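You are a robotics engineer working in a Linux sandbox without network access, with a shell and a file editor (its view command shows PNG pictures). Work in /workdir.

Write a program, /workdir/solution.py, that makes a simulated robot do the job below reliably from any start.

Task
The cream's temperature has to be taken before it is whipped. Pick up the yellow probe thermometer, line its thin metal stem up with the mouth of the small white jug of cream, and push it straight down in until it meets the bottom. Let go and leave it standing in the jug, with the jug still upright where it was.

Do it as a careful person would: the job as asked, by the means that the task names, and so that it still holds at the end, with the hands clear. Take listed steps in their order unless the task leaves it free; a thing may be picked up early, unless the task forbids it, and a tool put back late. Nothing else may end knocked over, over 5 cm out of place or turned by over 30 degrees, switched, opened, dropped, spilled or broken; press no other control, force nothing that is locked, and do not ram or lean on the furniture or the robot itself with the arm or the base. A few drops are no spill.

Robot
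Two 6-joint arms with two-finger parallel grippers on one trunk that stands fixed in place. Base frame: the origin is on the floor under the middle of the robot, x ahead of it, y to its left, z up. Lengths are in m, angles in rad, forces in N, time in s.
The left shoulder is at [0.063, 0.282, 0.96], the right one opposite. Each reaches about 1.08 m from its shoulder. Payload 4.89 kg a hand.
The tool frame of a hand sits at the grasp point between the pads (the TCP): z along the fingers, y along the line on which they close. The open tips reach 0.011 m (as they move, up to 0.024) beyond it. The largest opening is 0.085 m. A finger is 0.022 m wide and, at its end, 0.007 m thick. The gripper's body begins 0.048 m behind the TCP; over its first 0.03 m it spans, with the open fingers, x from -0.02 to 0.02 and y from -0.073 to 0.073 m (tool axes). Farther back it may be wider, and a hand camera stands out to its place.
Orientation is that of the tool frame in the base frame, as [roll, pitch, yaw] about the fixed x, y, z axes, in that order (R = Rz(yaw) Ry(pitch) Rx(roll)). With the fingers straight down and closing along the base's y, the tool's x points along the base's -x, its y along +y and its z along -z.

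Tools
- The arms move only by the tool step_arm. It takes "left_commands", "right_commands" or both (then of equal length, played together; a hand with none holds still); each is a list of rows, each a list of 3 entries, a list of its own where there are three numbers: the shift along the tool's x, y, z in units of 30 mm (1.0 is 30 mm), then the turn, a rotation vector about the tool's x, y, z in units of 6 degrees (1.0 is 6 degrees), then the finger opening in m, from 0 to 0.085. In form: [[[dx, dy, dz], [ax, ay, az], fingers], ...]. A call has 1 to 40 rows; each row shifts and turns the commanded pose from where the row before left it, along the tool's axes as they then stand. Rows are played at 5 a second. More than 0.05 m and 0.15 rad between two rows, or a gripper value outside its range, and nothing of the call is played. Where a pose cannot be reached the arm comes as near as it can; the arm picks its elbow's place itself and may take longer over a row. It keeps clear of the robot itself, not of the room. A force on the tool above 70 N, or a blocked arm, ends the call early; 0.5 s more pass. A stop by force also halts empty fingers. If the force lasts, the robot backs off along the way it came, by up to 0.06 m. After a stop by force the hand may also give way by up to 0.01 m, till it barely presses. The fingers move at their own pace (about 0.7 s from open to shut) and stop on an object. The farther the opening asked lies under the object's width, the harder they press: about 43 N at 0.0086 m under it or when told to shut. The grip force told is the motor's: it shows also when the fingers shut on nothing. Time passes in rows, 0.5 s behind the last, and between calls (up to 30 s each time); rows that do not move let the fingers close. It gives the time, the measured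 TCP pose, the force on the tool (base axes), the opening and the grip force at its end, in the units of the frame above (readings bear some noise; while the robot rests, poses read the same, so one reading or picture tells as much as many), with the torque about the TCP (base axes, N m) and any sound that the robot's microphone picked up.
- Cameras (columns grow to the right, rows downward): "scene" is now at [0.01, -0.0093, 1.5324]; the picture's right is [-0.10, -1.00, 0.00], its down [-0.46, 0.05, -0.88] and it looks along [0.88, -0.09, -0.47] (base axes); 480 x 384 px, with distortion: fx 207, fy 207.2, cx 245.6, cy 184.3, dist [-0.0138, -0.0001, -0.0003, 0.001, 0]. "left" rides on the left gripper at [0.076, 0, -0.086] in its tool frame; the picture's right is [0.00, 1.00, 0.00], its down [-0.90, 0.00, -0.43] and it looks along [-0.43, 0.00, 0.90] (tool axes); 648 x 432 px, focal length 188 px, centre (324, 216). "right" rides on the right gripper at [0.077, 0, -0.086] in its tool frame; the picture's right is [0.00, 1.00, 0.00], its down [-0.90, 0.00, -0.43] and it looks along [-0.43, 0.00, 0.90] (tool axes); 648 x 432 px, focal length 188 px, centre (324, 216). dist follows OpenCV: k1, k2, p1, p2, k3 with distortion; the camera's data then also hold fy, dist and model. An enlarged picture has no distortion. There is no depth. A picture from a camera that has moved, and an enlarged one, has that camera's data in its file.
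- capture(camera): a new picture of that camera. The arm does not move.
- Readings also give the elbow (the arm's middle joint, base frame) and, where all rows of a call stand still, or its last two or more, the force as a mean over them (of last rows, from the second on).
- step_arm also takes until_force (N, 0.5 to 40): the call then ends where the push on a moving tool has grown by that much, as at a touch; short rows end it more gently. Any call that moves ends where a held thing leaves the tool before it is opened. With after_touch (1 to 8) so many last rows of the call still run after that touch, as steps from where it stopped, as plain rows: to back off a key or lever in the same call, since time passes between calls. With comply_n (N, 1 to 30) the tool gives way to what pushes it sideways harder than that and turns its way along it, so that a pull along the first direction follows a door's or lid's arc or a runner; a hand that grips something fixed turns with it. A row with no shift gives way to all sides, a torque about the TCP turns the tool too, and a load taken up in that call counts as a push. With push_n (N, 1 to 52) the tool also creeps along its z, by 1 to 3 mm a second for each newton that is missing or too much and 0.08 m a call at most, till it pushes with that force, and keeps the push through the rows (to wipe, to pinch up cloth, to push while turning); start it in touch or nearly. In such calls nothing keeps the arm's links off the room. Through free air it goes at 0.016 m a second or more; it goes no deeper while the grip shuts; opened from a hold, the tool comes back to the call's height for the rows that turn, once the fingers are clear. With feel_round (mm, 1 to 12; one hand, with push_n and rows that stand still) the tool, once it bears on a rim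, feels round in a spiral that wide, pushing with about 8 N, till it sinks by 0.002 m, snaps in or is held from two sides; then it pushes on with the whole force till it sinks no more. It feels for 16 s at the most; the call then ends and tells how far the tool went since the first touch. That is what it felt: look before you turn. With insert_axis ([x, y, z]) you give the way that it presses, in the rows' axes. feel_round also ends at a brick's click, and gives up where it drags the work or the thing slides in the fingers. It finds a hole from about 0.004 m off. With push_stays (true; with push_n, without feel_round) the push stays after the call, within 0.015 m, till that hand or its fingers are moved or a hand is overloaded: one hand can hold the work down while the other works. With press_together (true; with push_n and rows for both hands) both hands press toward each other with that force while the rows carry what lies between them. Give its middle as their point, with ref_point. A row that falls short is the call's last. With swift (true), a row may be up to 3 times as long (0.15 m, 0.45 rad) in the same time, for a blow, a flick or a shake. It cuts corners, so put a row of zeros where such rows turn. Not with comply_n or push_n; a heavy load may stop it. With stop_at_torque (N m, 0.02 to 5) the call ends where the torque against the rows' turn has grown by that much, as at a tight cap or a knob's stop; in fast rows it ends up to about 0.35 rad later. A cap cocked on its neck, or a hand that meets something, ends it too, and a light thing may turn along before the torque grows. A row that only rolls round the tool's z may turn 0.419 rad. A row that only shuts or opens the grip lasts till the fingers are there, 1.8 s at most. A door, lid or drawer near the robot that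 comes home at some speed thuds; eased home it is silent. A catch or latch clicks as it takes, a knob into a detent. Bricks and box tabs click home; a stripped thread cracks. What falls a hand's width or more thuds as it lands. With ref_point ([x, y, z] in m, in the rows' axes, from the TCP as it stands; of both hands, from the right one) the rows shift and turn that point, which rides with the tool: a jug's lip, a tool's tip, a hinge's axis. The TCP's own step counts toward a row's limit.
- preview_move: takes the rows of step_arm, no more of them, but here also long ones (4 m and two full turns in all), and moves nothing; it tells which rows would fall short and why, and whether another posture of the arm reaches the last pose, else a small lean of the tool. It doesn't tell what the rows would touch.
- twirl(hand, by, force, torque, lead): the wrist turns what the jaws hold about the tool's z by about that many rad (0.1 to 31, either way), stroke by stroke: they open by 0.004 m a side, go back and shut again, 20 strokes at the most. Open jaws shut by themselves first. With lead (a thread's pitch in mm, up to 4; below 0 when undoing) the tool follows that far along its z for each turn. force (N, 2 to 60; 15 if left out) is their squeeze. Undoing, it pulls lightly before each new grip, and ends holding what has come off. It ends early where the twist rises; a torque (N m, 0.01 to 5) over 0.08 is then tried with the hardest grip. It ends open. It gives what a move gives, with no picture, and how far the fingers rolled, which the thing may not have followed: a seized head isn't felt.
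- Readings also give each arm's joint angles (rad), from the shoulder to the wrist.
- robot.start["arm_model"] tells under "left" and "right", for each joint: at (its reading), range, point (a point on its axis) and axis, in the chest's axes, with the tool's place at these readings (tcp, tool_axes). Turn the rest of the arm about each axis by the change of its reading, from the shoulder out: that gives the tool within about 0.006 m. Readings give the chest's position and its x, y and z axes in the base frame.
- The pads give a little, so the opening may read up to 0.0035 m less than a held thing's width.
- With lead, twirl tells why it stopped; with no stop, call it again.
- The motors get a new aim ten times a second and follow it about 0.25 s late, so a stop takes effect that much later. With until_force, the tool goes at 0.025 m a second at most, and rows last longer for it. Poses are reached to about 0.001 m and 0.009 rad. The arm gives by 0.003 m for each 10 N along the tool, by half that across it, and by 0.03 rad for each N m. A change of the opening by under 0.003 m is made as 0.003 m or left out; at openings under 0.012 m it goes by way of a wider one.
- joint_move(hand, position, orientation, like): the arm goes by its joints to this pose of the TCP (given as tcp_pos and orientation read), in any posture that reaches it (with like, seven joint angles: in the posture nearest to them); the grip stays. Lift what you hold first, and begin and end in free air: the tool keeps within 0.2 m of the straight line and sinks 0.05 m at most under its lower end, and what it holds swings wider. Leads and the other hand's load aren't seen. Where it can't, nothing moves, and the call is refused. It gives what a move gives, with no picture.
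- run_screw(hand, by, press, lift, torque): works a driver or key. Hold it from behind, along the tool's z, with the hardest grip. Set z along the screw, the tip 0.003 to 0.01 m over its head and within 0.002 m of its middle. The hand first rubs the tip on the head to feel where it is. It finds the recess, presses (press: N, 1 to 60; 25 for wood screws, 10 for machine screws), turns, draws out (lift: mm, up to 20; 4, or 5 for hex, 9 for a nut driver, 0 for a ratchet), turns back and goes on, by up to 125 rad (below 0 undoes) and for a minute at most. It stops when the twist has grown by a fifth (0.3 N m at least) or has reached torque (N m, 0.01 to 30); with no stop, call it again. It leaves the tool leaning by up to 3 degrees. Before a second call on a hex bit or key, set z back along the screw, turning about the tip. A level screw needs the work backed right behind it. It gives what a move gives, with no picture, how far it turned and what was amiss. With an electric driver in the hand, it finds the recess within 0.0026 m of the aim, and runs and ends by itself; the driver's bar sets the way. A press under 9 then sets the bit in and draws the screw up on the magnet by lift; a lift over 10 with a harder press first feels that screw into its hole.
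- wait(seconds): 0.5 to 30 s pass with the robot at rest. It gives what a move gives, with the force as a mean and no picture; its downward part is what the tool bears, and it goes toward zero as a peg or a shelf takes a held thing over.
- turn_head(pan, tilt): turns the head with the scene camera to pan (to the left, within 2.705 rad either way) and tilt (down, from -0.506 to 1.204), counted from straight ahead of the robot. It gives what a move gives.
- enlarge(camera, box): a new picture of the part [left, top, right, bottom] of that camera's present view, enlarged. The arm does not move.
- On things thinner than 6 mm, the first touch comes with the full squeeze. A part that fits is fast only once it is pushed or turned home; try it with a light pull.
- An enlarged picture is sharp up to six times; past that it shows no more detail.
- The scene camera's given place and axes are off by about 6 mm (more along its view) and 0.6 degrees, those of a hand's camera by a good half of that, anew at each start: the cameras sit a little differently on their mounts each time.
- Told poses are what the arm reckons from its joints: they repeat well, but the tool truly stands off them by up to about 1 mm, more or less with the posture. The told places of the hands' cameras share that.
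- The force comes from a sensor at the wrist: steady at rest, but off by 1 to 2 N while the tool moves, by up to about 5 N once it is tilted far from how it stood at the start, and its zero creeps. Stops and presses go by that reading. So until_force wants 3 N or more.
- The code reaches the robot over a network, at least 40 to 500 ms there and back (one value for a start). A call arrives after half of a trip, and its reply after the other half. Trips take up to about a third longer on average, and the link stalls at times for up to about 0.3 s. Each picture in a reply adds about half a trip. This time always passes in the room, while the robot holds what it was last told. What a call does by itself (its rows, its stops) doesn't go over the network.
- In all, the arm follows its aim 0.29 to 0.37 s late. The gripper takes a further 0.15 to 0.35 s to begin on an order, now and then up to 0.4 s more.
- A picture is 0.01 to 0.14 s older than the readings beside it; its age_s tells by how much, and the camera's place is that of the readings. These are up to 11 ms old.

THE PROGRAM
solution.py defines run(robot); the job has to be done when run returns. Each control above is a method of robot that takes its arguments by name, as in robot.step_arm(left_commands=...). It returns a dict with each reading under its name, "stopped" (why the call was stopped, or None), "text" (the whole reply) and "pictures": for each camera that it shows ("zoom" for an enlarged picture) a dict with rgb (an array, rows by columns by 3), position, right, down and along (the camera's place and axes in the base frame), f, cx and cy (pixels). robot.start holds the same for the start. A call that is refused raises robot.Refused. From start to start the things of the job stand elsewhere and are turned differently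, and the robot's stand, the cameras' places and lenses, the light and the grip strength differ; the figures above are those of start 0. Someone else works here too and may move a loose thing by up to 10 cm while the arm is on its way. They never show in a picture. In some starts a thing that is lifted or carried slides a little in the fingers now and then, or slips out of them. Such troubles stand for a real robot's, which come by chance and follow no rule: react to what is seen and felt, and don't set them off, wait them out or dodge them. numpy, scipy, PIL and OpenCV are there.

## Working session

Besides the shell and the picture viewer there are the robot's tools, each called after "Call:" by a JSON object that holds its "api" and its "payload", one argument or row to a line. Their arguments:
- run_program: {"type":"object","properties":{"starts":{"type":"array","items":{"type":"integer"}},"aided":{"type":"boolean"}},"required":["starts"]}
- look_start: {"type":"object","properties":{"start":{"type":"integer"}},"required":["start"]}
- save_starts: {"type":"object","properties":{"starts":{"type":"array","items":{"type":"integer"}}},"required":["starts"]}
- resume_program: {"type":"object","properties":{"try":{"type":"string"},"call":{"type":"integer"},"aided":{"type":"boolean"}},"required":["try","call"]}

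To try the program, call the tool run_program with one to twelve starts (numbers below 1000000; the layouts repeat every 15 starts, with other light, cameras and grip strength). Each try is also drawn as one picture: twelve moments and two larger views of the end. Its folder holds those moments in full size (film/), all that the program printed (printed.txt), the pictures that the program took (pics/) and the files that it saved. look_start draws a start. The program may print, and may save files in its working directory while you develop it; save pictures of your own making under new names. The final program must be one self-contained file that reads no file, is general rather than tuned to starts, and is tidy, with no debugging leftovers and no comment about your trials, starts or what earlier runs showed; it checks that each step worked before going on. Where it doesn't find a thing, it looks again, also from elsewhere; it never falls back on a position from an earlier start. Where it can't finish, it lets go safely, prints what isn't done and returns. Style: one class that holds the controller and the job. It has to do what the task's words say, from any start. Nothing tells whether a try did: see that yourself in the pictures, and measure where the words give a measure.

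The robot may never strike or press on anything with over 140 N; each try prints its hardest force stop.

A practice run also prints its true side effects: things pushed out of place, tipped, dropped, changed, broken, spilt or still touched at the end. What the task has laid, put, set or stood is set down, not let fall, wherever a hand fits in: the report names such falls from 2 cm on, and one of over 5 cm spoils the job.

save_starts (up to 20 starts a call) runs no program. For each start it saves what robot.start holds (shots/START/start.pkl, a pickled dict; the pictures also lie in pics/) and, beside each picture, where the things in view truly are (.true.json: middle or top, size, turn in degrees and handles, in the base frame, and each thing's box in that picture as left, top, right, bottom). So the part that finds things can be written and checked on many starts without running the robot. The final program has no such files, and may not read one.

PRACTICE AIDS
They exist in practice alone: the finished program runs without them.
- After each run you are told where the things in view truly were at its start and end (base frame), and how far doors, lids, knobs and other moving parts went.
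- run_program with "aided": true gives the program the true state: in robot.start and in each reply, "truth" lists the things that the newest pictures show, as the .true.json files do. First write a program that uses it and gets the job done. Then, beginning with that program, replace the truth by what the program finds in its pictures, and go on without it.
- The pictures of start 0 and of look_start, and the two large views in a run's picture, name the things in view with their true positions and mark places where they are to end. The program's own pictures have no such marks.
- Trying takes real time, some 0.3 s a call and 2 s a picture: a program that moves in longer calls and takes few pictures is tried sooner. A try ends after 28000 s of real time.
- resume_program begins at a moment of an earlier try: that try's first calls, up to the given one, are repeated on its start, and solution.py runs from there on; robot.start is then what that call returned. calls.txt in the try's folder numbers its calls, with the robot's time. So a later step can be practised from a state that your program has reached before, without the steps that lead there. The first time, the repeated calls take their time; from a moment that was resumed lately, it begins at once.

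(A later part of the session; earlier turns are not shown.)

```bash
cd /workdir && wc -l main.py && cat main.py | sed -n 1,420p
```

```text
1165 main.py
"""Stand the probe thermometer in the jug of cream.

The head camera surveys the counter and the hand cameras take the close looks.
One hand picks the thermometer up by its handle, turns it upright, pushes it
straight down to the bottom of the jug and eases it against the rim before
letting go, since it would topple the jug if it fell over by itself.  Where no
hand can do both the pick and the push, the thermometer is first laid down at a
handier place.

Poses are 4 x 4 matrices, singly or in stacks.  The thermometer's own frame sits
in the middle of its handle, with x toward the tip and y between the two faces
that the pads hold.  A "grip" is the thermometer's pose in the tool frame.
"""
import itertools

import cv2
import numpy as np
from scipy.optimize import least_squares
from scipy.spatial.transform import Rotation

UP = np.array([0.0, 0.0, 1.0])
HANDS = ("left", "right")
SIDE = {"left": -1.0, "right": 1.0}

# The robot's links, m.
SHOULDER = {"left": np.array([0.06, 0.42, 0.96]), "right": np.array([0.06, -0.42, 0.96])}
UPPER_ARM, FOREARM, WRIST_ASIDE, WRIST, HAND = 0.425, 0.392, 0.134, 0.1, 0.242
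FINGER_TIP, FINGER_HALF_WIDTH = 0.0235, 0.011
WIDE, AJAR, SHUT = 0.085, 0.055, 0.0

# Sizes of the things, m.  Round ones are (radius of the rim, height of the rim).
COUNTER_HEIGHT = 0.87
HANDLE_LENGTH, HANDLE_WIDTH, HANDLE_BEVEL, TIP_AT = 0.127, 0.024, 0.004, 0.195
JUG, DREDGER, BOWL = (0.043, 0.11), (0.034, 0.095), (0.115, 0.167)
WHISK, BASE = (0.09, 0.55), (0.135, 0.03)  # the whipper above and below its bowl
JUG_FLOOR, JUG_WITH_HANDLE = 0.004, 0.085
REST_FOOT, REST_LEAN = 0.033, np.radians(33.0)  # tip at the wall, stem at the opposite rim

HOVER = 0.03      # of the tip over the rim
STAND_OFF = 0.07  # of the fingers before a grasp and after a release
TOUCH = 4.0       # N
USABLE = 0.25     # least ease (see Job.ease) of a pose that is used


def unit(v):
    return v / np.linalg.norm(v, axis=-1, keepdims=True)


def dot(a, b):
    return (a * b).sum(-1)


def level(heading):
    """Horizontal unit vectors."""
    return np.stack([np.cos(heading), np.sin(heading), np.zeros_like(heading)], -1)


def frame(x, z, origin):
    x, z, origin = np.broadcast_arrays(x, z, origin)
    pose = np.zeros(x.shape[:-1] + (4, 4))
    pose[..., :3, :] = np.stack([x, np.cross(z, x), z, origin], -1)
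    pose[..., 3, 3] = 1.0
    return pose


def shifted(pose, by):
    """The pose moved by a vector of its parent frame."""
    return frame(pose[..., :3, 0], pose[..., :3, 2], pose[..., :3, 3] + by)


def backed(pose, by):
    """The tool pose drawn back along its fingers."""
    return shifted(pose, -by * pose[..., :3, 2])


def carry(pose, points):
    """Points of a frame, seen from its parent."""
    return points @ np.swapaxes(pose[..., :3, :3], -1, -2) + pose[..., None, :3, 3]


def difference(a, b):
    """Shift and rotation vector from pose a to pose b, in the axes of a."""
    step = np.linalg.inv(a) @ b
    return step[:3, 3], Rotation.from_matrix(step[:3, :3]).as_rotvec()


def near(a, b, metres, degrees):
    shift, turn = difference(a, b)
    return np.linalg.norm(shift) < metres and np.linalg.norm(turn) < np.radians(degrees)


def corners(middle, reach):
    """Of a box that has this reach to either side of its middle."""
    return middle + np.array(list(itertools.product((-1, 1), repeat=3))) * reach


def hull(pixels):
    return pixels[cv2.convexHull(pixels.astype(np.float32), returnPoints=False)[:, 0]]


def outward(polygon):
    """Normals of the sides of a hull."""
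    return unit((np.roll(polygon, -1, 0) - polygon)[:, ::-1] * [1, -1])


def outside(polygon, pixels):
    """How far pixels lie outside a hull; below 0 inside."""
    return (pixels @ outward(polygon).T - dot(polygon, outward(polygon))).max(1)


def walk(polygon, count=200):
    """Evenly spaced points round a hull, and its normals there."""
    ring = np.vstack([polygon, polygon[:1]])
    walked = np.concatenate([[0], np.cumsum(np.linalg.norm(np.diff(ring, axis=0), axis=1))])
    stops = np.linspace(0, walked[-1], count, endpoint=False)
    points = np.column_stack([np.interp(stops, walked, ring[:, k]) for k in (0, 1)])
    return points, outward(polygon)[np.searchsorted(walked, stops, "right") - 1]


def common_area(*hulls):
    common = hulls[0].astype(np.float32)
    for other in hulls[1:]:
        area, common = cv2.intersectConvexConvex(common, other.astype(np.float32))
        if area < 1:
            return 0.0
    return cv2.contourArea(common)


def sample(image, pixels):
    return cv2.remap(image, pixels.astype(np.float32), None, cv2.INTER_LINEAR, borderMode=cv2.BORDER_REPLICATE)


class Job:
    """The controller and the job.  A RuntimeError means that the job cannot go on."""

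    def __init__(self, robot):
        self.robot = robot
        self.now = robot.start
        self.fingers = {hand: WIDE for hand in HANDS}
        self.lens = dict(robot.start["pictures"])
        self.mount = {hand: np.linalg.inv(self.tool(hand)) @ self.eye_of(self.lens[hand]) for hand in HANDS}
        self.body = {hand: self.body_slope(self.lens[hand]) for hand in HANDS}
        self.head_fix, self.hand_fix = np.eye(3), {hand: np.eye(4) for hand in HANDS}
        self.counter = COUNTER_HEIGHT
        self.jug = self.dredger = self.bowl = None  # middles of their rims
        self.probe = None                           # pose of the thermometer while no hand has it
        self.probe_seen = False                     # a hand's camera has shown it there since it was last touched
        self.holder = self.grip = None
        self.grip_seen = False                      # the last look at the held thermometer showed its pose
        self.left_standing = None                   # its pose when it was let go in the jug, pushed home
        self.misses = 0
        self.random = np.random.default_rng(0)

    # ------------------------------------------------------------------ arm model

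    @staticmethod
    def joints_for(hand, pose):
        """Joint angles, elbow up, for tool poses; NaN where they are out of reach."""
        side, x, z = SIDE[hand], pose[..., :3, 0], pose[..., :3, 2]
        wrist = pose[..., :3, 3] - HAND * z - SHOULDER[hand]
        with np.errstate(invalid="ignore", divide="ignore"):
            heading = (np.arctan2(wrist[..., 1], wrist[..., 0])
                       - np.arcsin(side * WRIST_ASIDE / np.hypot(wrist[..., 0], wrist[..., 1])))
            ahead, across = level(heading), level(heading + np.pi / 2)
            link = unit(np.cross(z, across))
            out, up = dot(wrist - WRIST * link, ahead), (wrist - WRIST * link)[..., 2]
            elbow = np.arccos((out ** 2 + up ** 2 - UPPER_ARM ** 2 - FOREARM ** 2) / (2 * UPPER_ARM * FOREARM))
            lift = np.arctan2(out, up) - np.arctan2(FOREARM * np.sin(elbow), UPPER_ARM + FOREARM * np.cos(elbow))
            pitch = lift + elbow + np.pi / 2 - np.arctan2(dot(link, ahead), link[..., 2])
            swing = np.arccos(side * dot(z, across))
            roll = side * np.arctan2(-dot(x, np.cross(z, link)), -dot(x, link))
        return np.stack([side * heading, lift, elbow, pitch, swing, roll], -1)

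    @staticmethod
    def posture(hand, joints):
        """The tool pose at these joint angles, and balls (middles, radii) that fill the arm and hand."""
        side = SIDE[hand]
        _, lift, elbow, pitch, swing, roll = np.moveaxis(joints[..., None], -2, 0)
        ahead, across = level(side * joints[..., 0]), level(side * joints[..., 0] + np.pi / 2)

        def slope(angle):
            return np.sin(angle) * ahead + np.cos(angle) * UP

        link = slope(lift + elbow - pitch + np.pi / 2)
        bend = SHOULDER[hand] + UPPER_ARM * slope(lift)
        cuff = bend + FOREARM * slope(lift + elbow)
        knuckle = cuff + side * WRIST_ASIDE * across
        z = side * np.cos(swing) * across + np.sin(swing) * np.cross(across, link)
        x = -np.cos(roll) * link - np.sin(side * roll) * np.cross(z, link)
        tool = frame(x, z, knuckle + WRIST * link + HAND * z)
        arm = ([bend + t * (cuff - bend) for t in (0.3, 0.55, 0.7, 0.85)]
               + [cuff + side * t * across for t in (-0.012, 0.04, 0.09)]
               + [knuckle + t * link for t in (-0.02, 0.03, 0.065)])
        gripper = np.array([[0, 0, -0.262, 0.045], [0, 0, -0.21, 0.045], [0, 0, -0.16, 0.045],
                            [0, 0, -0.115, 0.045], [-0.04, 0, -0.115, 0.025], [0.076, 0, -0.095, 0.022],
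                            [0, 0.04, -0.075, 0.028], [0, -0.04, -0.075, 0.028],
                            [0, 0.04, -0.04, 0.02], [0, -0.04, -0.04, 0.02],
                            [0, 0.028, 0.005, 0.015], [0, -0.028, 0.005, 0.015]])
        middles = np.concatenate([np.stack(arm, -2), carry(tool, gripper[:, :3])], -2)
        return tool, middles, np.concatenate([np.full(len(arm), 0.045), gripper[:, 3]])

    def columns(self):
        """Upright cylinders (x, y, radius, top) round the things that must not be touched."""
        found = []
        if self.jug is not None:
            found.append([*self.jug[:2], JUG_WITH_HANDLE, self.jug[2]])
        if self.dredger is not None:
            found.append([*self.dredger[:2], DREDGER[0] + 0.005, self.dredger[2]])
        if self.bowl is not None:
            found += [[*self.bowl[:2], radius, self.counter + height] for radius, height in (WHISK, BOWL, BASE)]
        return found

    def clearance(self, middles, radii, columns):
        """Room between balls and the columns or the bounds of the working space."""
        x, y, z = np.moveaxis(middles, -1, 0)
        side_bound = 0.585 if self.jug is None else max(0.585, self.jug[1] + 0.13)
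        room = np.minimum(np.maximum(side_bound - y, 0.1 - x), np.maximum(1.53 - z, 0.8 - x))
        for cx, cy, radius, top in columns:
            aside, above = np.hypot(x - cx, y - cy) - radius, z - top
            outside = np.hypot(np.maximum(aside, 0), np.maximum(above, 0))
            room = np.minimum(room, np.where(outside > 0, outside, np.maximum(aside, above)))
        return room - radii

    def ease(self, hand, joints, grip=None, working=False):
        """How well the arm can stand at these angles: 1 with room to spare, 0 or less not at all.

        With a grip the thermometer in the hand counts too.  A working hand may have its
        fingers on the counter.
        """
        tool, middles, radii = self.posture(hand, joints)
        columns = self.columns()
        for probe in (self.probe, self.left_standing):
            if probe is not None and not working:
                columns += [[x, y, 0.015, z + 0.015] for x, y, z in carry(probe, self.spine())]
        if grip is not None:
            middles = np.concatenate([middles, carry(tool @ grip, self.spine())], -2)
            radii = np.concatenate([radii, np.where(self.spine()[:, 0] < HANDLE_LENGTH / 2, 0.015, 0.003)])
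        over_counter = np.maximum(middles[..., 2] - self.counter, 0.55 - middles[..., 0]) - radii
        if working:
            over_counter = over_counter[..., radii > 0.021]
        room = np.minimum(self.clearance(middles, radii, columns).min(-1), over_counter.min(-1))
        _, _, elbow, pitch, swing, roll = np.moveaxis(joints, -1, 0)
        margins = [room / 0.05, (elbow - 0.08) / 0.5, (2.8 - elbow) / 0.2, (4.7 - pitch) / 0.3, (pitch + 1.1) / 0.3,
                   (np.sin(swing) - 0.3) / 0.3, (3.02 - np.abs(roll)) / 0.2, np.ones_like(room)]
        return np.nan_to_num(np.min(margins, 0), nan=-9.0)

    def work_ease(self, hand, *poses):
        """The least ease over tool poses that the hand passes in straight moves, one after the other."""
        joints = [self.joints_for(hand, pose) for pose in poses]
        least = self.ease(hand, joints[0], working=True)
        for before, after in zip(joints, joints[1:]):
            least = np.minimum(least, self.ease(hand, after, working=True))
            least = np.where(np.abs(after - before)[..., 5] > np.pi, -9.0, least)
        return least

    @staticmethod
    def spine():
        """Points along the thermometer, in its own frame."""
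        return np.linspace(-0.055, TIP_AT, 9)[:, None] * [1.0, 0.0, 0.0]

    # ------------------------------------------------------------------ moving

    def tool(self, hand):
        axes = Rotation.from_euler("xyz", self.now[hand + "_orientation"]).as_matrix()
        return frame(axes[:, 0], axes[:, 2], np.array(self.now[hand + "_tcp_pos"]))

    def play(self, hand, poses, **options):
        """Lead the tool through these poses.  False where the move was stopped."""
        rows = []
        for before, after in zip([self.tool(hand), *poses], poses):
            shift, turn = difference(before, after)
            rows.append([(shift / 0.03).tolist(), (turn / np.radians(6)).tolist(), self.fingers[hand]])
        for part in np.array_split(np.arange(len(rows)), (len(rows) + 39) // 40):
            self.now = self.robot.step_arm(**{hand + "_commands": [rows[i] for i in part]}, **options)
            if self.now["stopped"]:
                return False
        return True

    def straight(self, hand, goal, step=0.02, **options):
        start = self.tool(hand)
        shift, turn = difference(start, goal)
        count = int(max(np.linalg.norm(shift) / step, np.linalg.norm(turn) / 0.06)) + 1
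        shares = np.arange(1, count + 1)[:, None] / count
        axes = Rotation.from_rotvec(shares * turn).as_matrix()
        return self.play(hand, start @ frame(axes[..., 0], axes[..., 2], shares * shift), **options)

    def travel(self, hand, goal):
        """Go to a tool pose on a curve of the joints that keeps clear of everything known."""
        grip = self.grip if self.holder == hand else None
        start, end = self.joints_for(hand, self.tool(hand)), self.joints_for(hand, goal)
        if np.isnan(start).any():
            start = np.delete(self.now[hand + "_joint angles"], 2)

        def curve(bends, shares):
            t = shares[:, None]
            return start + t * (end - start) + 4 * t * (1 - t) * ((1 - t) * bends[..., :1, :] + t * bends[..., 1:, :])

        shares = np.linspace(0, 1, 33)
        wanted = np.interp(shares, [0, 0.25, 0.75, 1], [self.ease(hand, start, grip), 1, 1, self.ease(hand, end, grip)])
        best = np.zeros((2, 6))
        for spread in (0.3, 0.2, 0.1, 0.05):
            bends = best + self.random.normal(0, spread, (250, 2, 6)) * self.random.random((250, 1, 1))
            bends[0] = best
            joints = curve(bends, shares)
            lack = np.maximum(wanted - self.ease(hand, joints, grip), 0).max(-1)
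            cost = 3 * lack + 0.3 * np.linalg.norm(bends, axis=(1, 2))
            if grip is not None:
                load = (self.posture(hand, joints)[0] @ grip)[..., :3, 3]
                cost += 8 * np.maximum(self.front() - load[..., 0], 0).mean(-1) + 2 * load[..., 2].mean(-1)
            best = bends[cost.argmin()]
        if self.ease(hand, curve(best, shares), grip).min() < min(0.1, wanted[0] - 0.1):
            return False

        fine = np.linspace(0, 1, 400)
        poses = self.posture(hand, curve(best, fine))[0]
        moved = np.linalg.norm(np.diff(poses[:, :3, 3], axis=0), axis=1)
        turned = np.linalg.norm(np.diff(poses[:, :3, :3], axis=0), axis=(1, 2)) / np.sqrt(2)
        rows = np.concatenate([[0], np.cumsum(np.maximum(moved / 0.035, turned / 0.11))])
        count = int(1.25 * rows[-1]) + 2
        pace = np.cumsum(np.minimum(np.minimum(np.arange(1, count + 1), np.arange(count, 0, -1)), 3))
        return self.play(hand, self.posture(hand, curve(best, np.interp(pace / pace[-1] * rows[-1], rows, fine)))[0])

    def set_fingers(self, hand, opening):
        self.fingers[hand] = opening
        self.now = self.robot.step_arm(**{hand + "_commands": [[[0, 0, 0], [0, 0, 0], opening]] * 3})

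    @staticmethod
    def rest_pose(hand):
        """Drawn back, out of the head camera's view and the other arm's way."""
        return frame(level(np.pi), -UP, np.array([0.38, -0.43 * SIDE[hand], 1.2]))

    def park(self, hand):
        if near(self.tool(hand), self.rest_pose(hand), 0.03, 10):
            return
        self.fingers[hand] = WIDE
        if not self.travel(hand, self.rest_pose(hand)):
            self.straight(hand, shifted(backed(self.tool(hand), 0.03), 0.04 * UP), until_force=10)
            if not self.travel(hand, self.rest_pose(hand)):
                raise RuntimeError(f"the {hand} arm found no clear way back")

    # ------------------------------------------------------------------ cameras

    @staticmethod
    def eye_of(picture):
        return frame(unit(np.array(picture["right"])), unit(np.array(picture["along"])), np.array(picture["position"]))

    def eye(self, camera):
        """The camera's pose, with what has been learnt about the error of its mount."""
        if camera in HANDS:
            fix = self.hand_fix[camera] if camera == self.holder else np.eye(4)
            return self.tool(camera) @ fix @ self.mount[camera]
        pose = self.eye_of(self.lens[camera])
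        pose[:3, :3] = self.head_fix @ pose[:3, :3]
        return pose

    @staticmethod
    def project(picture, points):
        seen = (points - picture["eye"][:3, 3]) @ picture["eye"][:3, :3]
        return seen[..., :2] / np.maximum(seen[..., 2:], 0.01) * picture["f"] + [picture["cx"], picture["cy"]]

    @staticmethod
    def onto_level(picture, pixels, height):
        slopes = (pixels - [picture["cx"], picture["cy"]]) / picture["f"]
        rays = np.concatenate([slopes, np.ones_like(slopes[..., :1])], -1) @ picture["eye"][:3, :3].T
        return picture["eye"][:3, 3] + rays * (height - picture["eye"][2, 3]) / np.minimum(rays[..., 2:], -0.01)

    def view(self, camera, points):
        """An enlarged picture that takes in these points."""
        lens = dict(self.lens[camera], eye=self.eye(camera))
        full = np.array(lens["rgb"].shape[1::-1], float)
        pixels = self.project(lens, points)
        low, high = np.clip(pixels.min(0), 0, full), np.clip(pixels.max(0), 0, full)
        size = full * np.clip(((high - low) / full).max(), 1 / 6, 0.9)
        corner = np.clip((low + high - size) / 2, 0, full - size)
        box = [int(v) for v in (*corner, *(corner + size))]
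        picture = self.robot.enlarge(camera=camera, box=box)["pictures"]["zoom"]
        return dict(picture, eye=self.eye(camera), window=self.window(picture, self.body.get(camera, np.inf)))

    @staticmethod
    def body_slope(picture):
        """The slope below which the gripper's dark body fills the middle of its camera's picture."""
        slopes = np.arange(0.95, 0.58, -0.002)
        pixels = np.dstack(np.meshgrid(np.linspace(-0.06, 0.06, 25), slopes)) * picture["f"]
        grey = np.median(sample(picture["rgb"].mean(2), pixels + [picture["cx"], picture["cy"]]), 1)
        dark = np.logical_and.accumulate(grey < 1.4 * np.median(grey[:40]) + 14)
        return slopes[max(dark.sum() - 1, 0)] - 0.015

    @staticmethod
    def window(picture, slope=np.inf):
        """The hull of the part of a picture above a slope."""
        bottom, right = np.array(picture["rgb"].shape[:2]) - 1.0
        bottom = np.clip(picture["cy"] + slope * picture["f"], 1.0, bottom)
        return hull(np.array([[0, 0], [right, 0], [right, bottom], [0, bottom]]))

    def panorama(self):
        """The whole counter from the head, put together from enlarged pictures."""
        tiles = [self.view("scene", corners([0.93, y, self.counter + 0.08], [0.28, 0.13, 0.09]))
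                 for y in (0.36, 0.04, -0.28, -0.55)]
        f = max(tile["f"] for tile in tiles)
        size = np.array(tiles[0]["rgb"].shape[1::-1])
        boxes = np.array([(np.array([[0, 0], size]) - [t["cx"], t["cy"]]) * f / t["f"] for t in tiles])
        low, high = boxes[:, 0].min(0), boxes[:, 1].max(0)
        rgb = np.zeros((*(high - low).astype(int)[::-1], 3), np.uint8)
        for tile, (corner, _) in zip(tiles, boxes):
            placing = np.column_stack([np.eye(2) * f / tile["f"], corner - low])
            cv2.warpAffine(tile["rgb"], placing, rgb.shape[1::-1], rgb, borderMode=cv2.BORDER_TRANSPARENT)
        picture = {"rgb": rgb, "f": f, "cx": -low[0], "cy": -low[1], "eye": tiles[0]["eye"]}
        return dict(picture, window=self.window(picture))

    # ------------------------------------------------------------------ finding round things

    def find_rim(self, picture, shape, middle, reach, walls=0.0, avoid=None):
        """The middle of a level rim within a box, and the share of its outline that shows as an edge.

        walls is the weight of the two upright edges under the rim.
        """
        radius, height = shape
        scale = picture["f"] / np.linalg.norm(middle - picture["eye"][:3, 3])  # pixels per metre
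        grey = np.log(picture["rgb"].astype(np.float32).mean(2) + 20)
        blur = max(0.8, 0.0006 * scale)
```

```bash
cd /workdir && cat main.py | sed -n '420,1100p'
```

```text
        blur = max(0.8, 0.0006 * scale)
        grey = cv2.GaussianBlur(grey, (0, 0), blur)
        slope = np.dstack([cv2.Sobel(grey, cv2.CV_32F, 1, 0), cv2.Sobel(grey, cv2.CV_32F, 0, 1)]) * blur / 8
        angles = np.linspace(0, 2 * np.pi, 48, endpoint=False)

        def edge_share(points, tangents):
            pixels = self.project(picture, points)
            along = unit(self.project(picture, points + 0.001 * tangents) - pixels)
            seen = cv2.remap(slope, pixels.astype(np.float32), None, cv2.INTER_LINEAR)
            power = dot(seen, seen)
            square = 1 - dot(seen, along) ** 2 / (power + 1e-12)
            return (power / (power + 0.01 ** 2) * (square ** 6 - 0.2) / 0.8).mean(-1)

        def score(middles):
            value = edge_share(middles[:, None] + radius * level(angles), level(angles + np.pi / 2))
            if walls:
                aside = unit(np.cross(middles - picture["eye"][:3, 3], UP))[:, None]
                drops = np.linspace(0.15, 0.85, 8)[:, None] * height * UP
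                points = np.concatenate([middles[:, None] + s * radius * aside - drops for s in (-1, 1)], 1)
                value = (1 - walls) * value + walls * edge_share(points, UP)
            if avoid is not None:
                value[np.linalg.norm((middles - avoid)[:, :2], axis=1) < JUG[0] + radius - 0.015] = -1
            return value

        for step in (0.003, 0.0007):
            spans = [np.arange(-(r // step), r // step + 1) * step for r in reach]
            middles = middle + np.stack(np.meshgrid(*spans), -1).reshape(-1, 3)
            values = np.concatenate([score(part) for part in np.array_split(middles, len(middles) // 5000 + 1)])
            middle, reach = middles[values.argmax()], np.minimum(reach, 0.004)
        return middles[values > values.max() - 0.02].mean(0), values.max()

    def find_on_counter(self, picture, shape, x, y, reach, least, **options):
        middle = np.array([x, y, self.counter + shape[1]])
        middle, share = self.find_rim(picture, shape, middle, [*reach, 0.0], **options)
        return middle if share > least else None

    def find_jug(self, picture, x, y, reach):
        return self.find_on_counter(picture, JUG, x, y, reach, 0.42)

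    def jug_from_head(self):
        """Where the head now sees the jug, near its last place; None if it doesn't."""
        picture = self.view("scene", corners(self.jug - 0.02 * UP, [0.16, 0.16, 0.03]))
        return self.find_jug(picture, *self.jug[:2], (0.13, 0.13))

    # ------------------------------------------------------------------ finding the thermometer

    @staticmethod
    def yellowness(picture):
        """How much yellow each pixel has, plain and as a share of its brightness, with the colour cast taken out."""
        rgb = cv2.GaussianBlur(picture["rgb"].astype(np.float32), (0, 0), 0.7)
        colours = rgb[::4, ::4].reshape(-1, 3) + 10
        rgb /= np.median(colours / colours.mean(1, keepdims=True), 0)
        red, green, blue = np.moveaxis(rgb, -1, 0)
        amount = np.minimum(red, green) - blue
        return amount, amount / (rgb.max(2) + 12)

    def yellow_patches(self, picture):
        """Hulls that may be the handle: its display can split it, glare pales it, and shiny things mirror it."""
        amount, purity = self.yellowness(picture)
        purity[int(picture["window"][:, 1].max()) + 1:] = 0
        for least in (0.24, 0.35, 0.5):
            mask = cv2.morphologyEx((purity > least).astype(np.uint8), cv2.MORPH_OPEN, np.ones((3, 3), np.uint8))
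            _, labels = cv2.connectedComponents(mask)
            weights = np.bincount(labels.ravel(), (mask * amount * purity).ravel())
            main, *others = [hull(np.argwhere(labels == k)[:, ::-1].astype(float)) for k in np.argsort(-weights)[:3]
                             if k and weights[k] > max(500, 0.04 * weights.max())] or [None]
            if main is None:
                return
            for count in range(len(others) + 1):
                for parts in itertools.combinations(others, count):
                    yield hull(np.vstack([main, *parts]))

    def silhouettes(self, picture, pose, mirrored):
        """Outlines of the handle at this pose: alone, and with the mirror image that it may have in the counter."""
        halves = np.array([HANDLE_LENGTH, HANDLE_WIDTH, HANDLE_WIDTH]) / 2 - HANDLE_BEVEL * (1 - np.eye(3))
        points = carry(pose, np.concatenate([corners(0.0, half) for half in halves]))
        alone = hull(self.project(picture, points))
        if not mirrored:
            return alone, alone
        return alone, hull(np.vstack([alone, self.project(picture, points * [1, 1, -1] + 2 * self.counter * UP)]))

    def overlap(self, picture, patch, pose, mirrored=False):
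        """How well the yellow patch and the handle's outline cover each other, from 0 to 1."""
        least, most = self.silhouettes(picture, pose, mirrored)
        in_view = max(common_area(least, picture["window"]), 0.3 * common_area(least), 1.0)
        return min(common_area(patch, least) / in_view, common_area(patch, most) / max(common_area(patch), 1.0))

    def patch_at(self, picture, pose, mirrored=False):
        """The yellow patch that agrees best with the handle at this pose, and its overlap."""
        return max(((patch, self.overlap(picture, patch, pose, mirrored)) for patch in self.yellow_patches(picture)),
                   key=lambda found: found[1], default=(None, 0.0))

    def fit_handle(self, outlines, pose_at, spread, mirrored=False, noise=2.0):
        """The pose pose_at(v), for a v of about the given spread, that fits (picture, outline points) pairs."""
        outlines = [(picture, points[outside(picture["window"], points) < -3]) for picture, points in outlines]

        def misfit(v):
            pose, parts = pose_at(v * spread), [v]
            for picture, points in outlines:
                least, most = self.silhouettes(picture, pose, mirrored)
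                parts.append((np.minimum(outside(least, points), 0) + np.maximum(outside(most, points), 0)) / noise)
            return np.concatenate(parts)

        v = np.zeros(len(spread))
        for loss in ("soft_l1", "cauchy"):
            v = least_squares(misfit, v, loss=loss, max_nfev=40).x
        return pose_at(v * spread)

    def near_edges(self, picture, patch):
        """Points, finer than a pixel, on the sides of a held handle and on its end at the top of the picture."""
        points, normals = walk(patch, 400)
        steps = np.arange(-3.5, 3.1, 0.5)
        amount = sample(self.yellowness(picture)[0], points[:, None] + steps[:, None] * normals[:, None])
        fall = np.maximum(-np.diff(amount), 0)
        found = points + normals * (fall ** 2 @ (steps[1:] - 0.25) / (dot(fall, fall) + 1e-9))[:, None]
        return found[(fall.sum(1) > 15) & (normals[:, 1] < 0.35)]

    def far_edge(self, picture, pose, end):
        """Points on that end (an x) of a held handle which lies low in the picture; None where it is hidden."""
        left, right = self.project(picture, carry(pose, np.array([[end, -0.011, 0.008], [end, 0.011, 0.008]])))[:, 0]
        columns, rows = np.linspace(left, right, 240), np.arange(0, picture["window"][:, 1].max(), 0.5)
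        amount, purity = (sample(image, np.dstack(np.meshgrid(columns, rows))) for image in self.yellowness(picture))
        last = rows[(purity > 0.22).mean(1) > 0.06].max(initial=0)
        middle = slice(70, -70)
        fall = np.maximum(-np.diff(amount[:, middle].mean(1)), 0) * (np.abs(rows[1:] - last - 0.5) < 3.5)
        if last > rows[-1] - 3 or fall.sum() < 7:
            return None
        row = fall ** 2 @ (rows[1:] - 0.25) / dot(fall, fall)
        return np.column_stack(np.broadcast_arrays(columns[middle], row))

    def lying(self, x, y, heading):
        x, y, heading = np.broadcast_arrays(x, y, heading)
        return frame(level(heading), UP, np.stack([x, y, np.full(x.shape, self.counter + HANDLE_WIDTH / 2)], -1))

    def upright(self, tip, heading):
        """The thermometer standing on its tip, with its frame's z turned toward a heading."""
        return frame(-UP, level(heading), tip + TIP_AT * UP)

    def leaning(self, heading, toward, share=1.0, first_tip=None):
        """The thermometer in the jug, this share of the way from upright to resting on the rim."""
        floor = self.jug + (JUG_FLOOR - JUG[1]) * UP
        first_tip = floor if first_tip is None else first_tip
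        lean, way = REST_LEAN * share, level(toward)
        tip = first_tip + min(1.0, 1.2 * share) * (floor - REST_FOOT * way - first_tip) * [1, 1, 0]
        axis = np.cos(lean) * UP + np.sin(lean) * way
        face = level(heading)
        face = face + dot(face, way)[..., None] * ((np.cos(lean) - 1) * way - np.sin(lean) * UP)
        return frame(-axis, face, tip + 0.002 * np.sin(lean) * UP + TIP_AT * axis)

    def find_lying(self, picture, patch):
        """The thermometer flat on the counter, either way round, and how well that fits."""
        points = self.onto_level(picture, patch, self.counter + HANDLE_WIDTH / 2)[:, :2]
        middle, (length, width), angle = cv2.minAreaRect(points.astype(np.float32) * 1000)
        guess = np.array([middle[0] / 1000, middle[1] / 1000, np.radians(angle + (90 if width > length else 0))])
        pose = self.fit_handle([(picture, walk(patch)[0])], lambda v: self.lying(*guess + v), [0.02, 0.02, 0.3], True)
        return pose, self.overlap(picture, patch, pose, mirrored=True)

    def find_leaning(self, picture, patch):
        """The thermometer resting in the jug, and how well that fits."""
        ways = np.radians(np.arange(0, 360, 4.0))
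        fits = [self.overlap(picture, patch, pose) for pose in self.leaning(ways, ways)]
        if max(fits) < 0.3:
            return None, 0.0
        toward = ways[np.argmax(fits)]

        def pose_at(v):
            return shifted(self.leaning(toward + v[3], toward + v[0]), [v[1], v[2], 0])

        pose = self.fit_handle([(picture, walk(patch)[0])], pose_at, [0.1, 0.001, 0.001, 0.5])
        return pose, self.overlap(picture, patch, pose)

    def stem_sign(self, picture, pose):
        """Evidence that the stem leaves the handle at its +x end: a thin line there, and the groove near it."""
        grey = np.log(cv2.GaussianBlur(picture["rgb"].astype(np.float32), (0, 0), 0.7) + 20)

        def shades(along, aside, above):
            points = np.stack(np.broadcast_arrays(along[:, None], aside, above), -1)
            return sample(grey, self.project(picture, carry(pose, points))).mean(-1)

        evidence = []
        for end in (1, -1):
            along, aside = np.linspace(0.075, 0.15, 40), np.arange(-0.012, 0.0121, 0.0005)
            line = 0.0
            for slant in np.linspace(-0.06, 0.06, 9):
                strip = shades(end * along, aside + slant * (along[:, None] - 0.065), 0.0)
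                ridge = np.abs(strip[:, 7:-7] - (strip[:, :-14] + strip[:, 14:]) / 2)
                ridge -= np.abs(strip[:, :-14] - strip[:, 14:]) / 2
                line = max(line, np.percentile(ridge, 35, axis=0).max())
            top = shades(end * np.arange(0.012, 0.048, 0.0005), np.linspace(-0.005, 0.005, 7), HANDLE_WIDTH / 2).mean(1)
            groove = ((top[:-20] + top[20:]) / 2 - top[10:-10]).max()
            evidence.append(np.sqrt(line) + np.sqrt(max(groove, 0.0)))
        return evidence[0] - evidence[1]

    def find_probe(self, picture, close=True):
        """The pose of the thermometer on the counter or in the jug; None if it isn't seen well enough."""
        patches = list(self.yellow_patches(picture))
        if not patches:
            return None
        pose, fit = max((self.find_lying(picture, patch) for patch in patches), key=lambda found: found[1])
        if self.jug is not None:
            in_jug, jug_fit = max((self.find_leaning(picture, patch) for patch in patches), key=lambda found: found[1])
            if jug_fit > max(0.7, fit if self.left_standing is None else fit - 0.2):
                return in_jug
        if close and fit < 0.75:
            return None
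        return pose if self.stem_sign(picture, pose) > 0 else pose @ np.diag([-1.0, -1.0, 1.0, 1.0])

    @staticmethod
    def is_in_jug(pose):
        return pose[2, 0] < -0.5

    def holding(self):
        return -0.004 < self.now[self.holder + "_opening"] - HANDLE_WIDTH < 0.007

    def shows_butt(self, hand, grip):
        """Whether the hand's camera sees the handle's rear end, without which the stem's direction is unsure."""
        butt = np.array([[HANDLE_BEVEL - HANDLE_LENGTH / 2, 0.0, HANDLE_WIDTH / 2]])
        _, down, along = carry(np.linalg.inv(self.mount[hand]) @ grip, butt)[0]
        return down < (self.body[hand] - 0.04) * along

    def seen_grip(self):
        """The thermometer's pose in the tool frame as the holding hand's camera shows it, or None.

        Between the fingers the handle is in deep shade, so the fine measure rests on its two ends.
        It takes a view from the side: none with an end hidden, and none from beyond an end.
        """
        hand, tool = self.holder, self.tool(self.holder)
        if abs((np.linalg.inv(self.grip) @ self.mount[hand])[0, 3]) > 0.072:
            return None
        believed, spread = tool @ self.grip, [0.02, 0.003, 0.01, 0.2]

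        def pose_at(v):
            axes = Rotation.from_rotvec([0, v[3], 0]).as_matrix()
            return believed @ frame(axes[:, 0], axes[:, 2], v[:3])

        whole = self.view(hand, carry(believed, corners(0.0, [0.09, 0.02, 0.015])))
        patch, _ = self.patch_at(whole, believed)
        if patch is None:
            return None
        rough = self.fit_handle([(whole, walk(patch)[0])], pose_at, spread)
        end = 0.052 * np.sign(self.grip[0, 0])
        close = self.view(hand, carry(rough, corners([end, 0.0, 0.008], [0.022, 0.02, 0.004])))
        near_patch, far_edge = self.patch_at(close, rough)[0], self.far_edge(whole, rough, -end)
        if near_patch is None or far_edge is None:
            return None
        outlines = [(whole, far_edge), (close, self.near_edges(close, near_patch))]
        pose = self.fit_handle(outlines, pose_at, spread, noise=0.5)
        return np.linalg.inv(tool) @ pose if self.overlap(whole, patch, pose) > 0.7 else None

    def check_grip(self):
        """Follow a slide of the thermometer in the fingers.  False if it is no longer held."""
        if not self.holding():
            hand, self.holder, self.grip = self.holder, None, None
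            self.set_fingers(hand, AJAR)
            if self.work_ease(hand, backed(self.tool(hand), STAND_OFF)) > USABLE:
                self.straight(hand, backed(self.tool(hand), STAND_OFF), 0.01)
            return False
        seen = self.seen_grip()
        self.grip_seen = seen is not None
        if self.grip_seen and not near(self.grip, seen, 0.0015, 1.0):
            self.grip = seen
        return True

    # ------------------------------------------------------------------ looking round
< truncated lines 265-396 >
...of the grips that can take the thermometer where it lies, the best first."""
        options = []
        for hand in HANDS:
            ease = self.grasp_ease(hand, self.probe, grips)
            merit = np.minimum(ease, 0.8) - awkward + self.whim(len(grips))
            options += [(m, hand, grip) for m, e, grip in zip(merit, ease, grips) if e > USABLE]
        return [option[1:] for option in sorted(options, key=lambda option: -option[0])]

    def whim(self, count=None):
        """Chance added to merits after missed grasps, so that the same miss isn't made again and again."""
        return self.random.normal(0, 0.1 * self.misses, count)

    def plan_lay_down(self, hand, grip, finals):
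        """A free place on the counter where this grip can lay the thermometer and a final one can take it."""
        x, y, heading = np.meshgrid(self.front() + np.arange(0.02, 0.2, 0.04), np.arange(-0.2, 0.31, 0.05),
                                    np.radians(np.arange(0, 360, 15.0)))
        places = self.lying(x.ravel(), y.ravel(), heading.ravel())
        spine = carry(places, self.spine())
        room = self.clearance(spine, 0.015, self.columns()).min(-1)
        places = places[(room > 0.04) & (spine[..., 0].min(-1) > self.front() - 0.02)]
        merit = self.grasp_ease(hand, places, grip)
        places, merit = places[merit > USABLE], merit[merit > USABLE]
        if not len(places):
            return -9.0, None
        if finals:
            onward = [(self.grasp_ease(taker, places, final), worth) for worth, taker, final in finals]
            merit = np.minimum(merit, np.max([np.where(e > USABLE, np.minimum(e, w), -9.0) for e, w in onward], 0))
        held = self.probe if self.holder is None else self.tool(hand) @ grip
        merit = (merit - 0.3 * np.linalg.norm(places[:, :3, 3] - held[:3, 3], axis=1)
                 + 0.05 * places[:, :3, 0] @ held[:3, 0])
        return merit.max(), places[merit.argmax()]

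    def plan_grasp(self):
        """(hand, grip, to_jug) for a grasp of the handle, or None.

        A grasp that doesn't lead to the jug serves to lay the thermometer at a handier place.
        """
        finals = self.final_grips()
        if not finals:
            raise RuntimeError("no hand reaches the jug")
        if self.is_in_jug(self.probe):
            return self.plan_grasp_in_jug(finals)
        direct = [(min(ease, worth) + self.whim(), hand, grip) for worth, hand, grip in finals
                  for ease in [self.grasp_ease(hand, self.probe, grip)] if ease > USABLE]
        if direct:
            return max(direct, key=lambda option: option[0])[1:] + (True,)
        for rolls in ((0,), (-20, -10, 10, 20)):
            for hand, grip in self.usable_grasps(*self.grips((-0.035, -0.012, 0.012, 0.035), rolls))[:8]:
                if self.plan_lay_down(hand, grip, finals)[0] > -5:
                    return hand, grip, False
        return None

    def plan_drag(self):
        """(hand, grip, shift) to draw the thermometer by its stem to where its handle is easier to take."""
        shifts = (level(np.radians(np.arange(0, 360, 15.0))) * np.array([0.05, 0.1, 0.15, 0.2])[:, None, None])
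        shifts = shifts.reshape(-1, 3)
        ways = shifted(self.probe, np.linspace(0, 1, 7)[:, None, None] * shifts)
        room = self.clearance(carry(ways, self.spine()), 0.012, self.columns())
        free = ((room > np.minimum(room[0] - 0.001, 0.015)).all((0, 2))
                & (ways[-1, :, 0, 3] > min(self.front(), self.probe[0, 3])))
        shifts, ways = shifts[free], ways[:, free]
        onward, _ = self.grips((-0.012, 0.012), (0,), tilts=range(-40, 41, 20))
        gain = np.max([self.grasp_ease(hand, ways[-1][:, None], onward).max(-1) for hand in HANDS], 0)
        gain = np.minimum(gain, 0.8) - np.linalg.norm(shifts, axis=1)
        options = []
        for hand, grip in self.usable_grasps(*self.grips((0.09, 0.13, 0.175), (-20, -10, 0, 10, 20), (-1,)))[:10]:
            usable = self.grasp_ease(hand, ways[::2], grip).min(0) > USABLE
            options += [(g - 0.02 * len(options) ** 0.5, hand, grip, by) for g, by in zip(gain[usable], shifts[usable])]
        if not options:
            raise RuntimeError("no hand reaches the thermometer")
        return max(options, key=lambda option: option[0])[1:]

    def plan_grasp_in_jug(self, finals):
        """Take the resting thermometer by whichever faces suit: it turns freely on its tip."""
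        toward = np.arctan2(-self.probe[1, 0], -self.probe[0, 0])
        headings = np.radians(np.arange(90, 271, 7.5))
        options = []
        for worth, hand, grip in finals:
            grip = shifted(grip, [0.0, 0.0, -0.007])
            way = [self.leaning(headings, toward, share) @ np.linalg.inv(grip) for share in (1.0, 0.5, 0.0)]
            ease = self.work_ease(hand, backed(way[0], STAND_OFF), *way, shifted(way[-1], (JUG[1] + HOVER) * UP))
            if self.shows_butt(hand, grip):
                options += [(min(e, worth) + self.whim(), hand, grip, h) for e, h in zip(ease, headings) if e > USABLE]
        if not options:
            raise RuntimeError("the thermometer stands in the jug unpressed, and no hand reaches it")
        _, hand, grip, heading = max(options, key=lambda option: option[0])
        self.probe = self.leaning(heading, toward)
        return hand, grip, True

    # ------------------------------------------------------------------ the steps of the job

    def probe_view(self, hand):
        return self.view(hand, carry(self.probe, corners([0.02, 0.0, 0.0], [0.15, 0.12, 0.0])))

    def close_on(self, hand, grip):
        """Shut the fingers on the thermometer.  False, with the hand drawn back, if it isn't where it was thought."""
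        in_jug, self.probe_seen = self.is_in_jug(self.probe), False
        self.park(HANDS[hand == "left"])
        self.fingers[hand] = AJAR
        arrived = self.travel(hand, backed(self.probe @ np.linalg.inv(grip), STAND_OFF))
        seen = self.find_probe(self.probe_view(hand)) if arrived else None
        if seen is None:
            return False
        axis, face = seen[:3, 0], self.probe[:3, 2]
        thought, self.probe = self.probe, frame(axis, unit(face - (face @ axis) * axis + 1e-9), seen[:3, 3])
        if not near(thought, self.probe, 0.025, 12) or self.grasp_ease(hand, self.probe, grip) < USABLE / 2:
            self.probe, self.probe_seen = seen, True
            return False
        goal = self.probe @ np.linalg.inv(grip)
        self.straight(hand, backed(goal, STAND_OFF - 0.01))
        if (self.straight(hand, backed(goal, 0.0 if in_jug else 0.005), 0.006, until_force=TOUCH)
                and (in_jug or self.feel_counter(hand, goal))
                and self.patch_at(self.probe_view(hand), self.probe, mirrored=not in_jug)[1] > 0.6):
            self.set_fingers(hand, SHUT)
            return True
        self.straight(hand, backed(self.tool(hand), STAND_OFF))
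        return False

    def pick_up(self, hand, grip, to_jug):
        """Grasp the handle and lift the thermometer.  False if it isn't held in the end."""
        if self.close_on(hand, grip):
            in_jug = self.is_in_jug(self.probe)
            self.note_grip(hand)
            if self.holding() and (not to_jug or self.measure_grip(in_jug)):
                self.probe = None
                return self.lift_out() if in_jug else self.lift()
            self.let_go(hand, self.probe)
        self.misses += not self.probe_seen
        return False

    def drag_clear(self):
        hand, grip, by = self.plan_drag()
        if self.close_on(hand, grip):
            self.straight(hand, shifted(self.tool(hand), by + 0.001 * UP), 0.005, until_force=2 * TOUCH)
            self.let_go(hand, self.tool(hand) @ grip)
        else:
            self.misses += not self.probe_seen

    def feel_counter(self, hand, goal):
        """Touch the counter with the open fingers and rise by what they will reach down in shutting."""
        if self.straight(hand, shifted(goal, -0.016 * UP), 0.002, until_force=TOUCH):
            return False
        height = self.tool(hand)[2, 3] - goal[2, 3] + 0.0055 - 0.0115 * abs(goal[2, 1])
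        return abs(height) < 0.008 and self.straight(hand, shifted(goal, height * UP), 0.004)

    def note_grip(self, hand):
        """The pads have shut on the thermometer, and have drawn it into their middle plane."""
        grip = np.linalg.inv(self.tool(hand)) @ self.probe
        axis = unit(grip[:3, 0] * [1, 0, 1])
        self.holder, self.grip = hand, frame(axis, unit(np.cross(axis, grip[:3, 1])), grip[:3, 3] * [1, 0, 1])

    def measure_grip(self, in_jug):
        """False unless the handle is held by two faces and the camera shows it where it should be.

        On the counter its place is known better than the camera's, so the camera is set by it.
        """
        hand = self.holder
        if in_jug and self.now[hand + "_opening"] > HANDLE_WIDTH + 0.0012:
            return False
        if not in_jug:
            self.hand_fix[hand] = np.eye(4)
        seen = self.seen_grip()
        if seen is None or not near(self.grip, seen, 0.025, 15 if in_jug else 4):
            return False
        if in_jug:
            self.grip = seen
        else:
            self.hand_fix[hand] = self.grip @ np.linalg.inv(seen)
        return True

    def lift(self):
        self.straight(self.holder, shifted(self.tool(self.holder), STAND_OFF * UP), 0.012)
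        return self.check_grip()

    def lift_out(self):
        """Turn the thermometer upright on its tip and draw it out of the jug."""
        hand, held = self.holder, self.tool(self.holder) @ self.grip
        toward, lean = np.arctan2(-held[1, 0], -held[0, 0]), np.arccos(min(-held[2, 0], 1.0))
        face = Rotation.from_rotvec(-lean * level(toward + np.pi / 2)).apply(held[:3, 2])
        shares = np.linspace(0.95 * min(lean / REST_LEAN, 1.0), 0, 16)
        way = [shifted(self.leaning(np.arctan2(face[1], face[0]), toward, share), 0.004 * UP) for share in shares]
        if self.straight(hand, way[0] @ np.linalg.inv(self.grip), 0.005):
            self.play(hand, way[1:] @ np.linalg.inv(self.grip))
        if self.check_grip():
            self.straight(hand, shifted(self.tool(hand), (JUG[1] + HOVER - 0.01) * UP), 0.012)
        return self.holder is not None and self.check_grip()

    def lay_down(self, finals):
        """Lay the held thermometer on the counter, where one of the final grips can take it."""
        hand = self.holder
        for _ in range(3):
            merit, place = self.plan_lay_down(hand, self.grip, finals)
            if merit < -5:
                merit, place = self.plan_lay_down(hand, self.grip, None)
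            if place is None:
                return
            arrived = self.travel(hand, shifted(place @ np.linalg.inv(self.grip), STAND_OFF * UP))
            if not self.check_grip():
                return
            if arrived:
                break
        else:
            return
        self.straight(hand, shifted(place @ np.linalg.inv(self.grip), 0.035 * UP), 0.012)
        self.set_down()

    def set_down(self):
        """Lower the held thermometer till it touches, and let go."""
        hand, tool = self.holder, self.tool(self.holder)
        self.straight(hand, shifted(tool, (self.counter - tool[2, 3]) * UP), 0.002, until_force=TOUCH)
        self.let_go(hand, self.tool(hand) @ self.grip)

    def let_go(self, hand, place):
        self.holder, self.grip, self.probe = None, None, place
        for opening in (HANDLE_WIDTH + 0.004, HANDLE_WIDTH + 0.01, AJAR):
            self.set_fingers(hand, opening)
        self.straight(hand, backed(self.tool(hand), STAND_OFF), 0.01)

    def line_up(self):
        """Hold the stem upright over the mouth of the jug, as the head sees it now.  Gives the heading."""
        hand, heading = self.holder, None
        for _ in range(8):
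            seen = self.jug_from_head()
            if seen is not None and np.linalg.norm(seen - self.jug) > 0.006:
                self.jug, heading = seen, None
            if heading is not None:
                goal = self.upright(self.jug + HOVER * UP, heading)
                off = carry(self.tool(hand) @ self.grip, self.spine()) - carry(goal, self.spine())
                if np.linalg.norm(off, axis=1).max() < 0.004:
                    return heading if self.grip_seen else None
            merit, heading, _ = self.plan_push(hand, self.grip)
            if merit < -5:
                return None
            self.travel(hand, self.upright(self.jug + HOVER * UP, heading) @ np.linalg.inv(self.grip))
            if not self.check_grip():
                return None
        return None

    def tip(self):
        return carry(self.tool(self.holder) @ self.grip, self.spine())[-1]

    def push_in(self):
        """Push the upright thermometer straight down till it meets something.  True if that is the jug's bottom."""
        hand, top = self.holder, self.tool(self.holder)
        depth = HOVER + JUG[1] - JUG_FLOOR
        if self.straight(hand, shifted(top, (0.015 - depth) * UP), 0.008, until_force=TOUCH):
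            touched = not self.straight(hand, shifted(top, (-0.012 - depth) * UP), 0.002, until_force=TOUCH)
        else:
            touched = True
        if not self.check_grip():
            return False
        sunk = self.counter + JUG_FLOOR - self.tip()[2]
        if touched and abs(sunk) < 0.012:
            self.hand_fix[hand] = shifted(self.hand_fix[hand], -sunk * self.grip[:3, 0])
            self.grip = shifted(self.grip, -sunk * self.grip[:3, 0])
            mouth = np.array([*self.tip()[:2], self.jug[2]])
            picture = self.view(hand, corners(mouth, [0.06, 0.06, 0.0]))
            rim, share = self.find_rim(picture, JUG, mouth, [0.027, 0.027, 0.0])
            if share > 0.3:
                if np.linalg.norm(rim - self.jug) > 0.012:
                    self.jug = rim
                seat = self.tool(hand)
                return self.play(hand, [shifted(seat, -by * UP) for by in (0.001, 0.002, 0.003, 0.003, 0.0015, 0.0)])
        self.straight(hand, top, 0.012)
        self.check_grip()
        return False

    def rest_on_rim(self, heading):
        """With the tip on the bottom, ease the stem against the rim and let go."""
        hand = self.holder
        merit, _, toward = self.plan_push(hand, self.grip, np.array([heading]))
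        if merit < -5:
            self.lift_out()
            return
        tip = self.tip() - 0.0005 * UP
        way = np.array([self.leaning(heading, toward, share, tip) for share in np.linspace(0, 1, 25)[1:]])
        poses = way @ np.linalg.inv(self.grip)
        if self.straight(hand, poses[0], 0.005) and self.play(hand, poses[1:]):
            self.let_go(hand, way[-1])
        elif self.check_grip():
            self.lift_out()
            return
        self.left_standing = way[-1]

    def put_in_jug(self):
        for _ in range(3):
```

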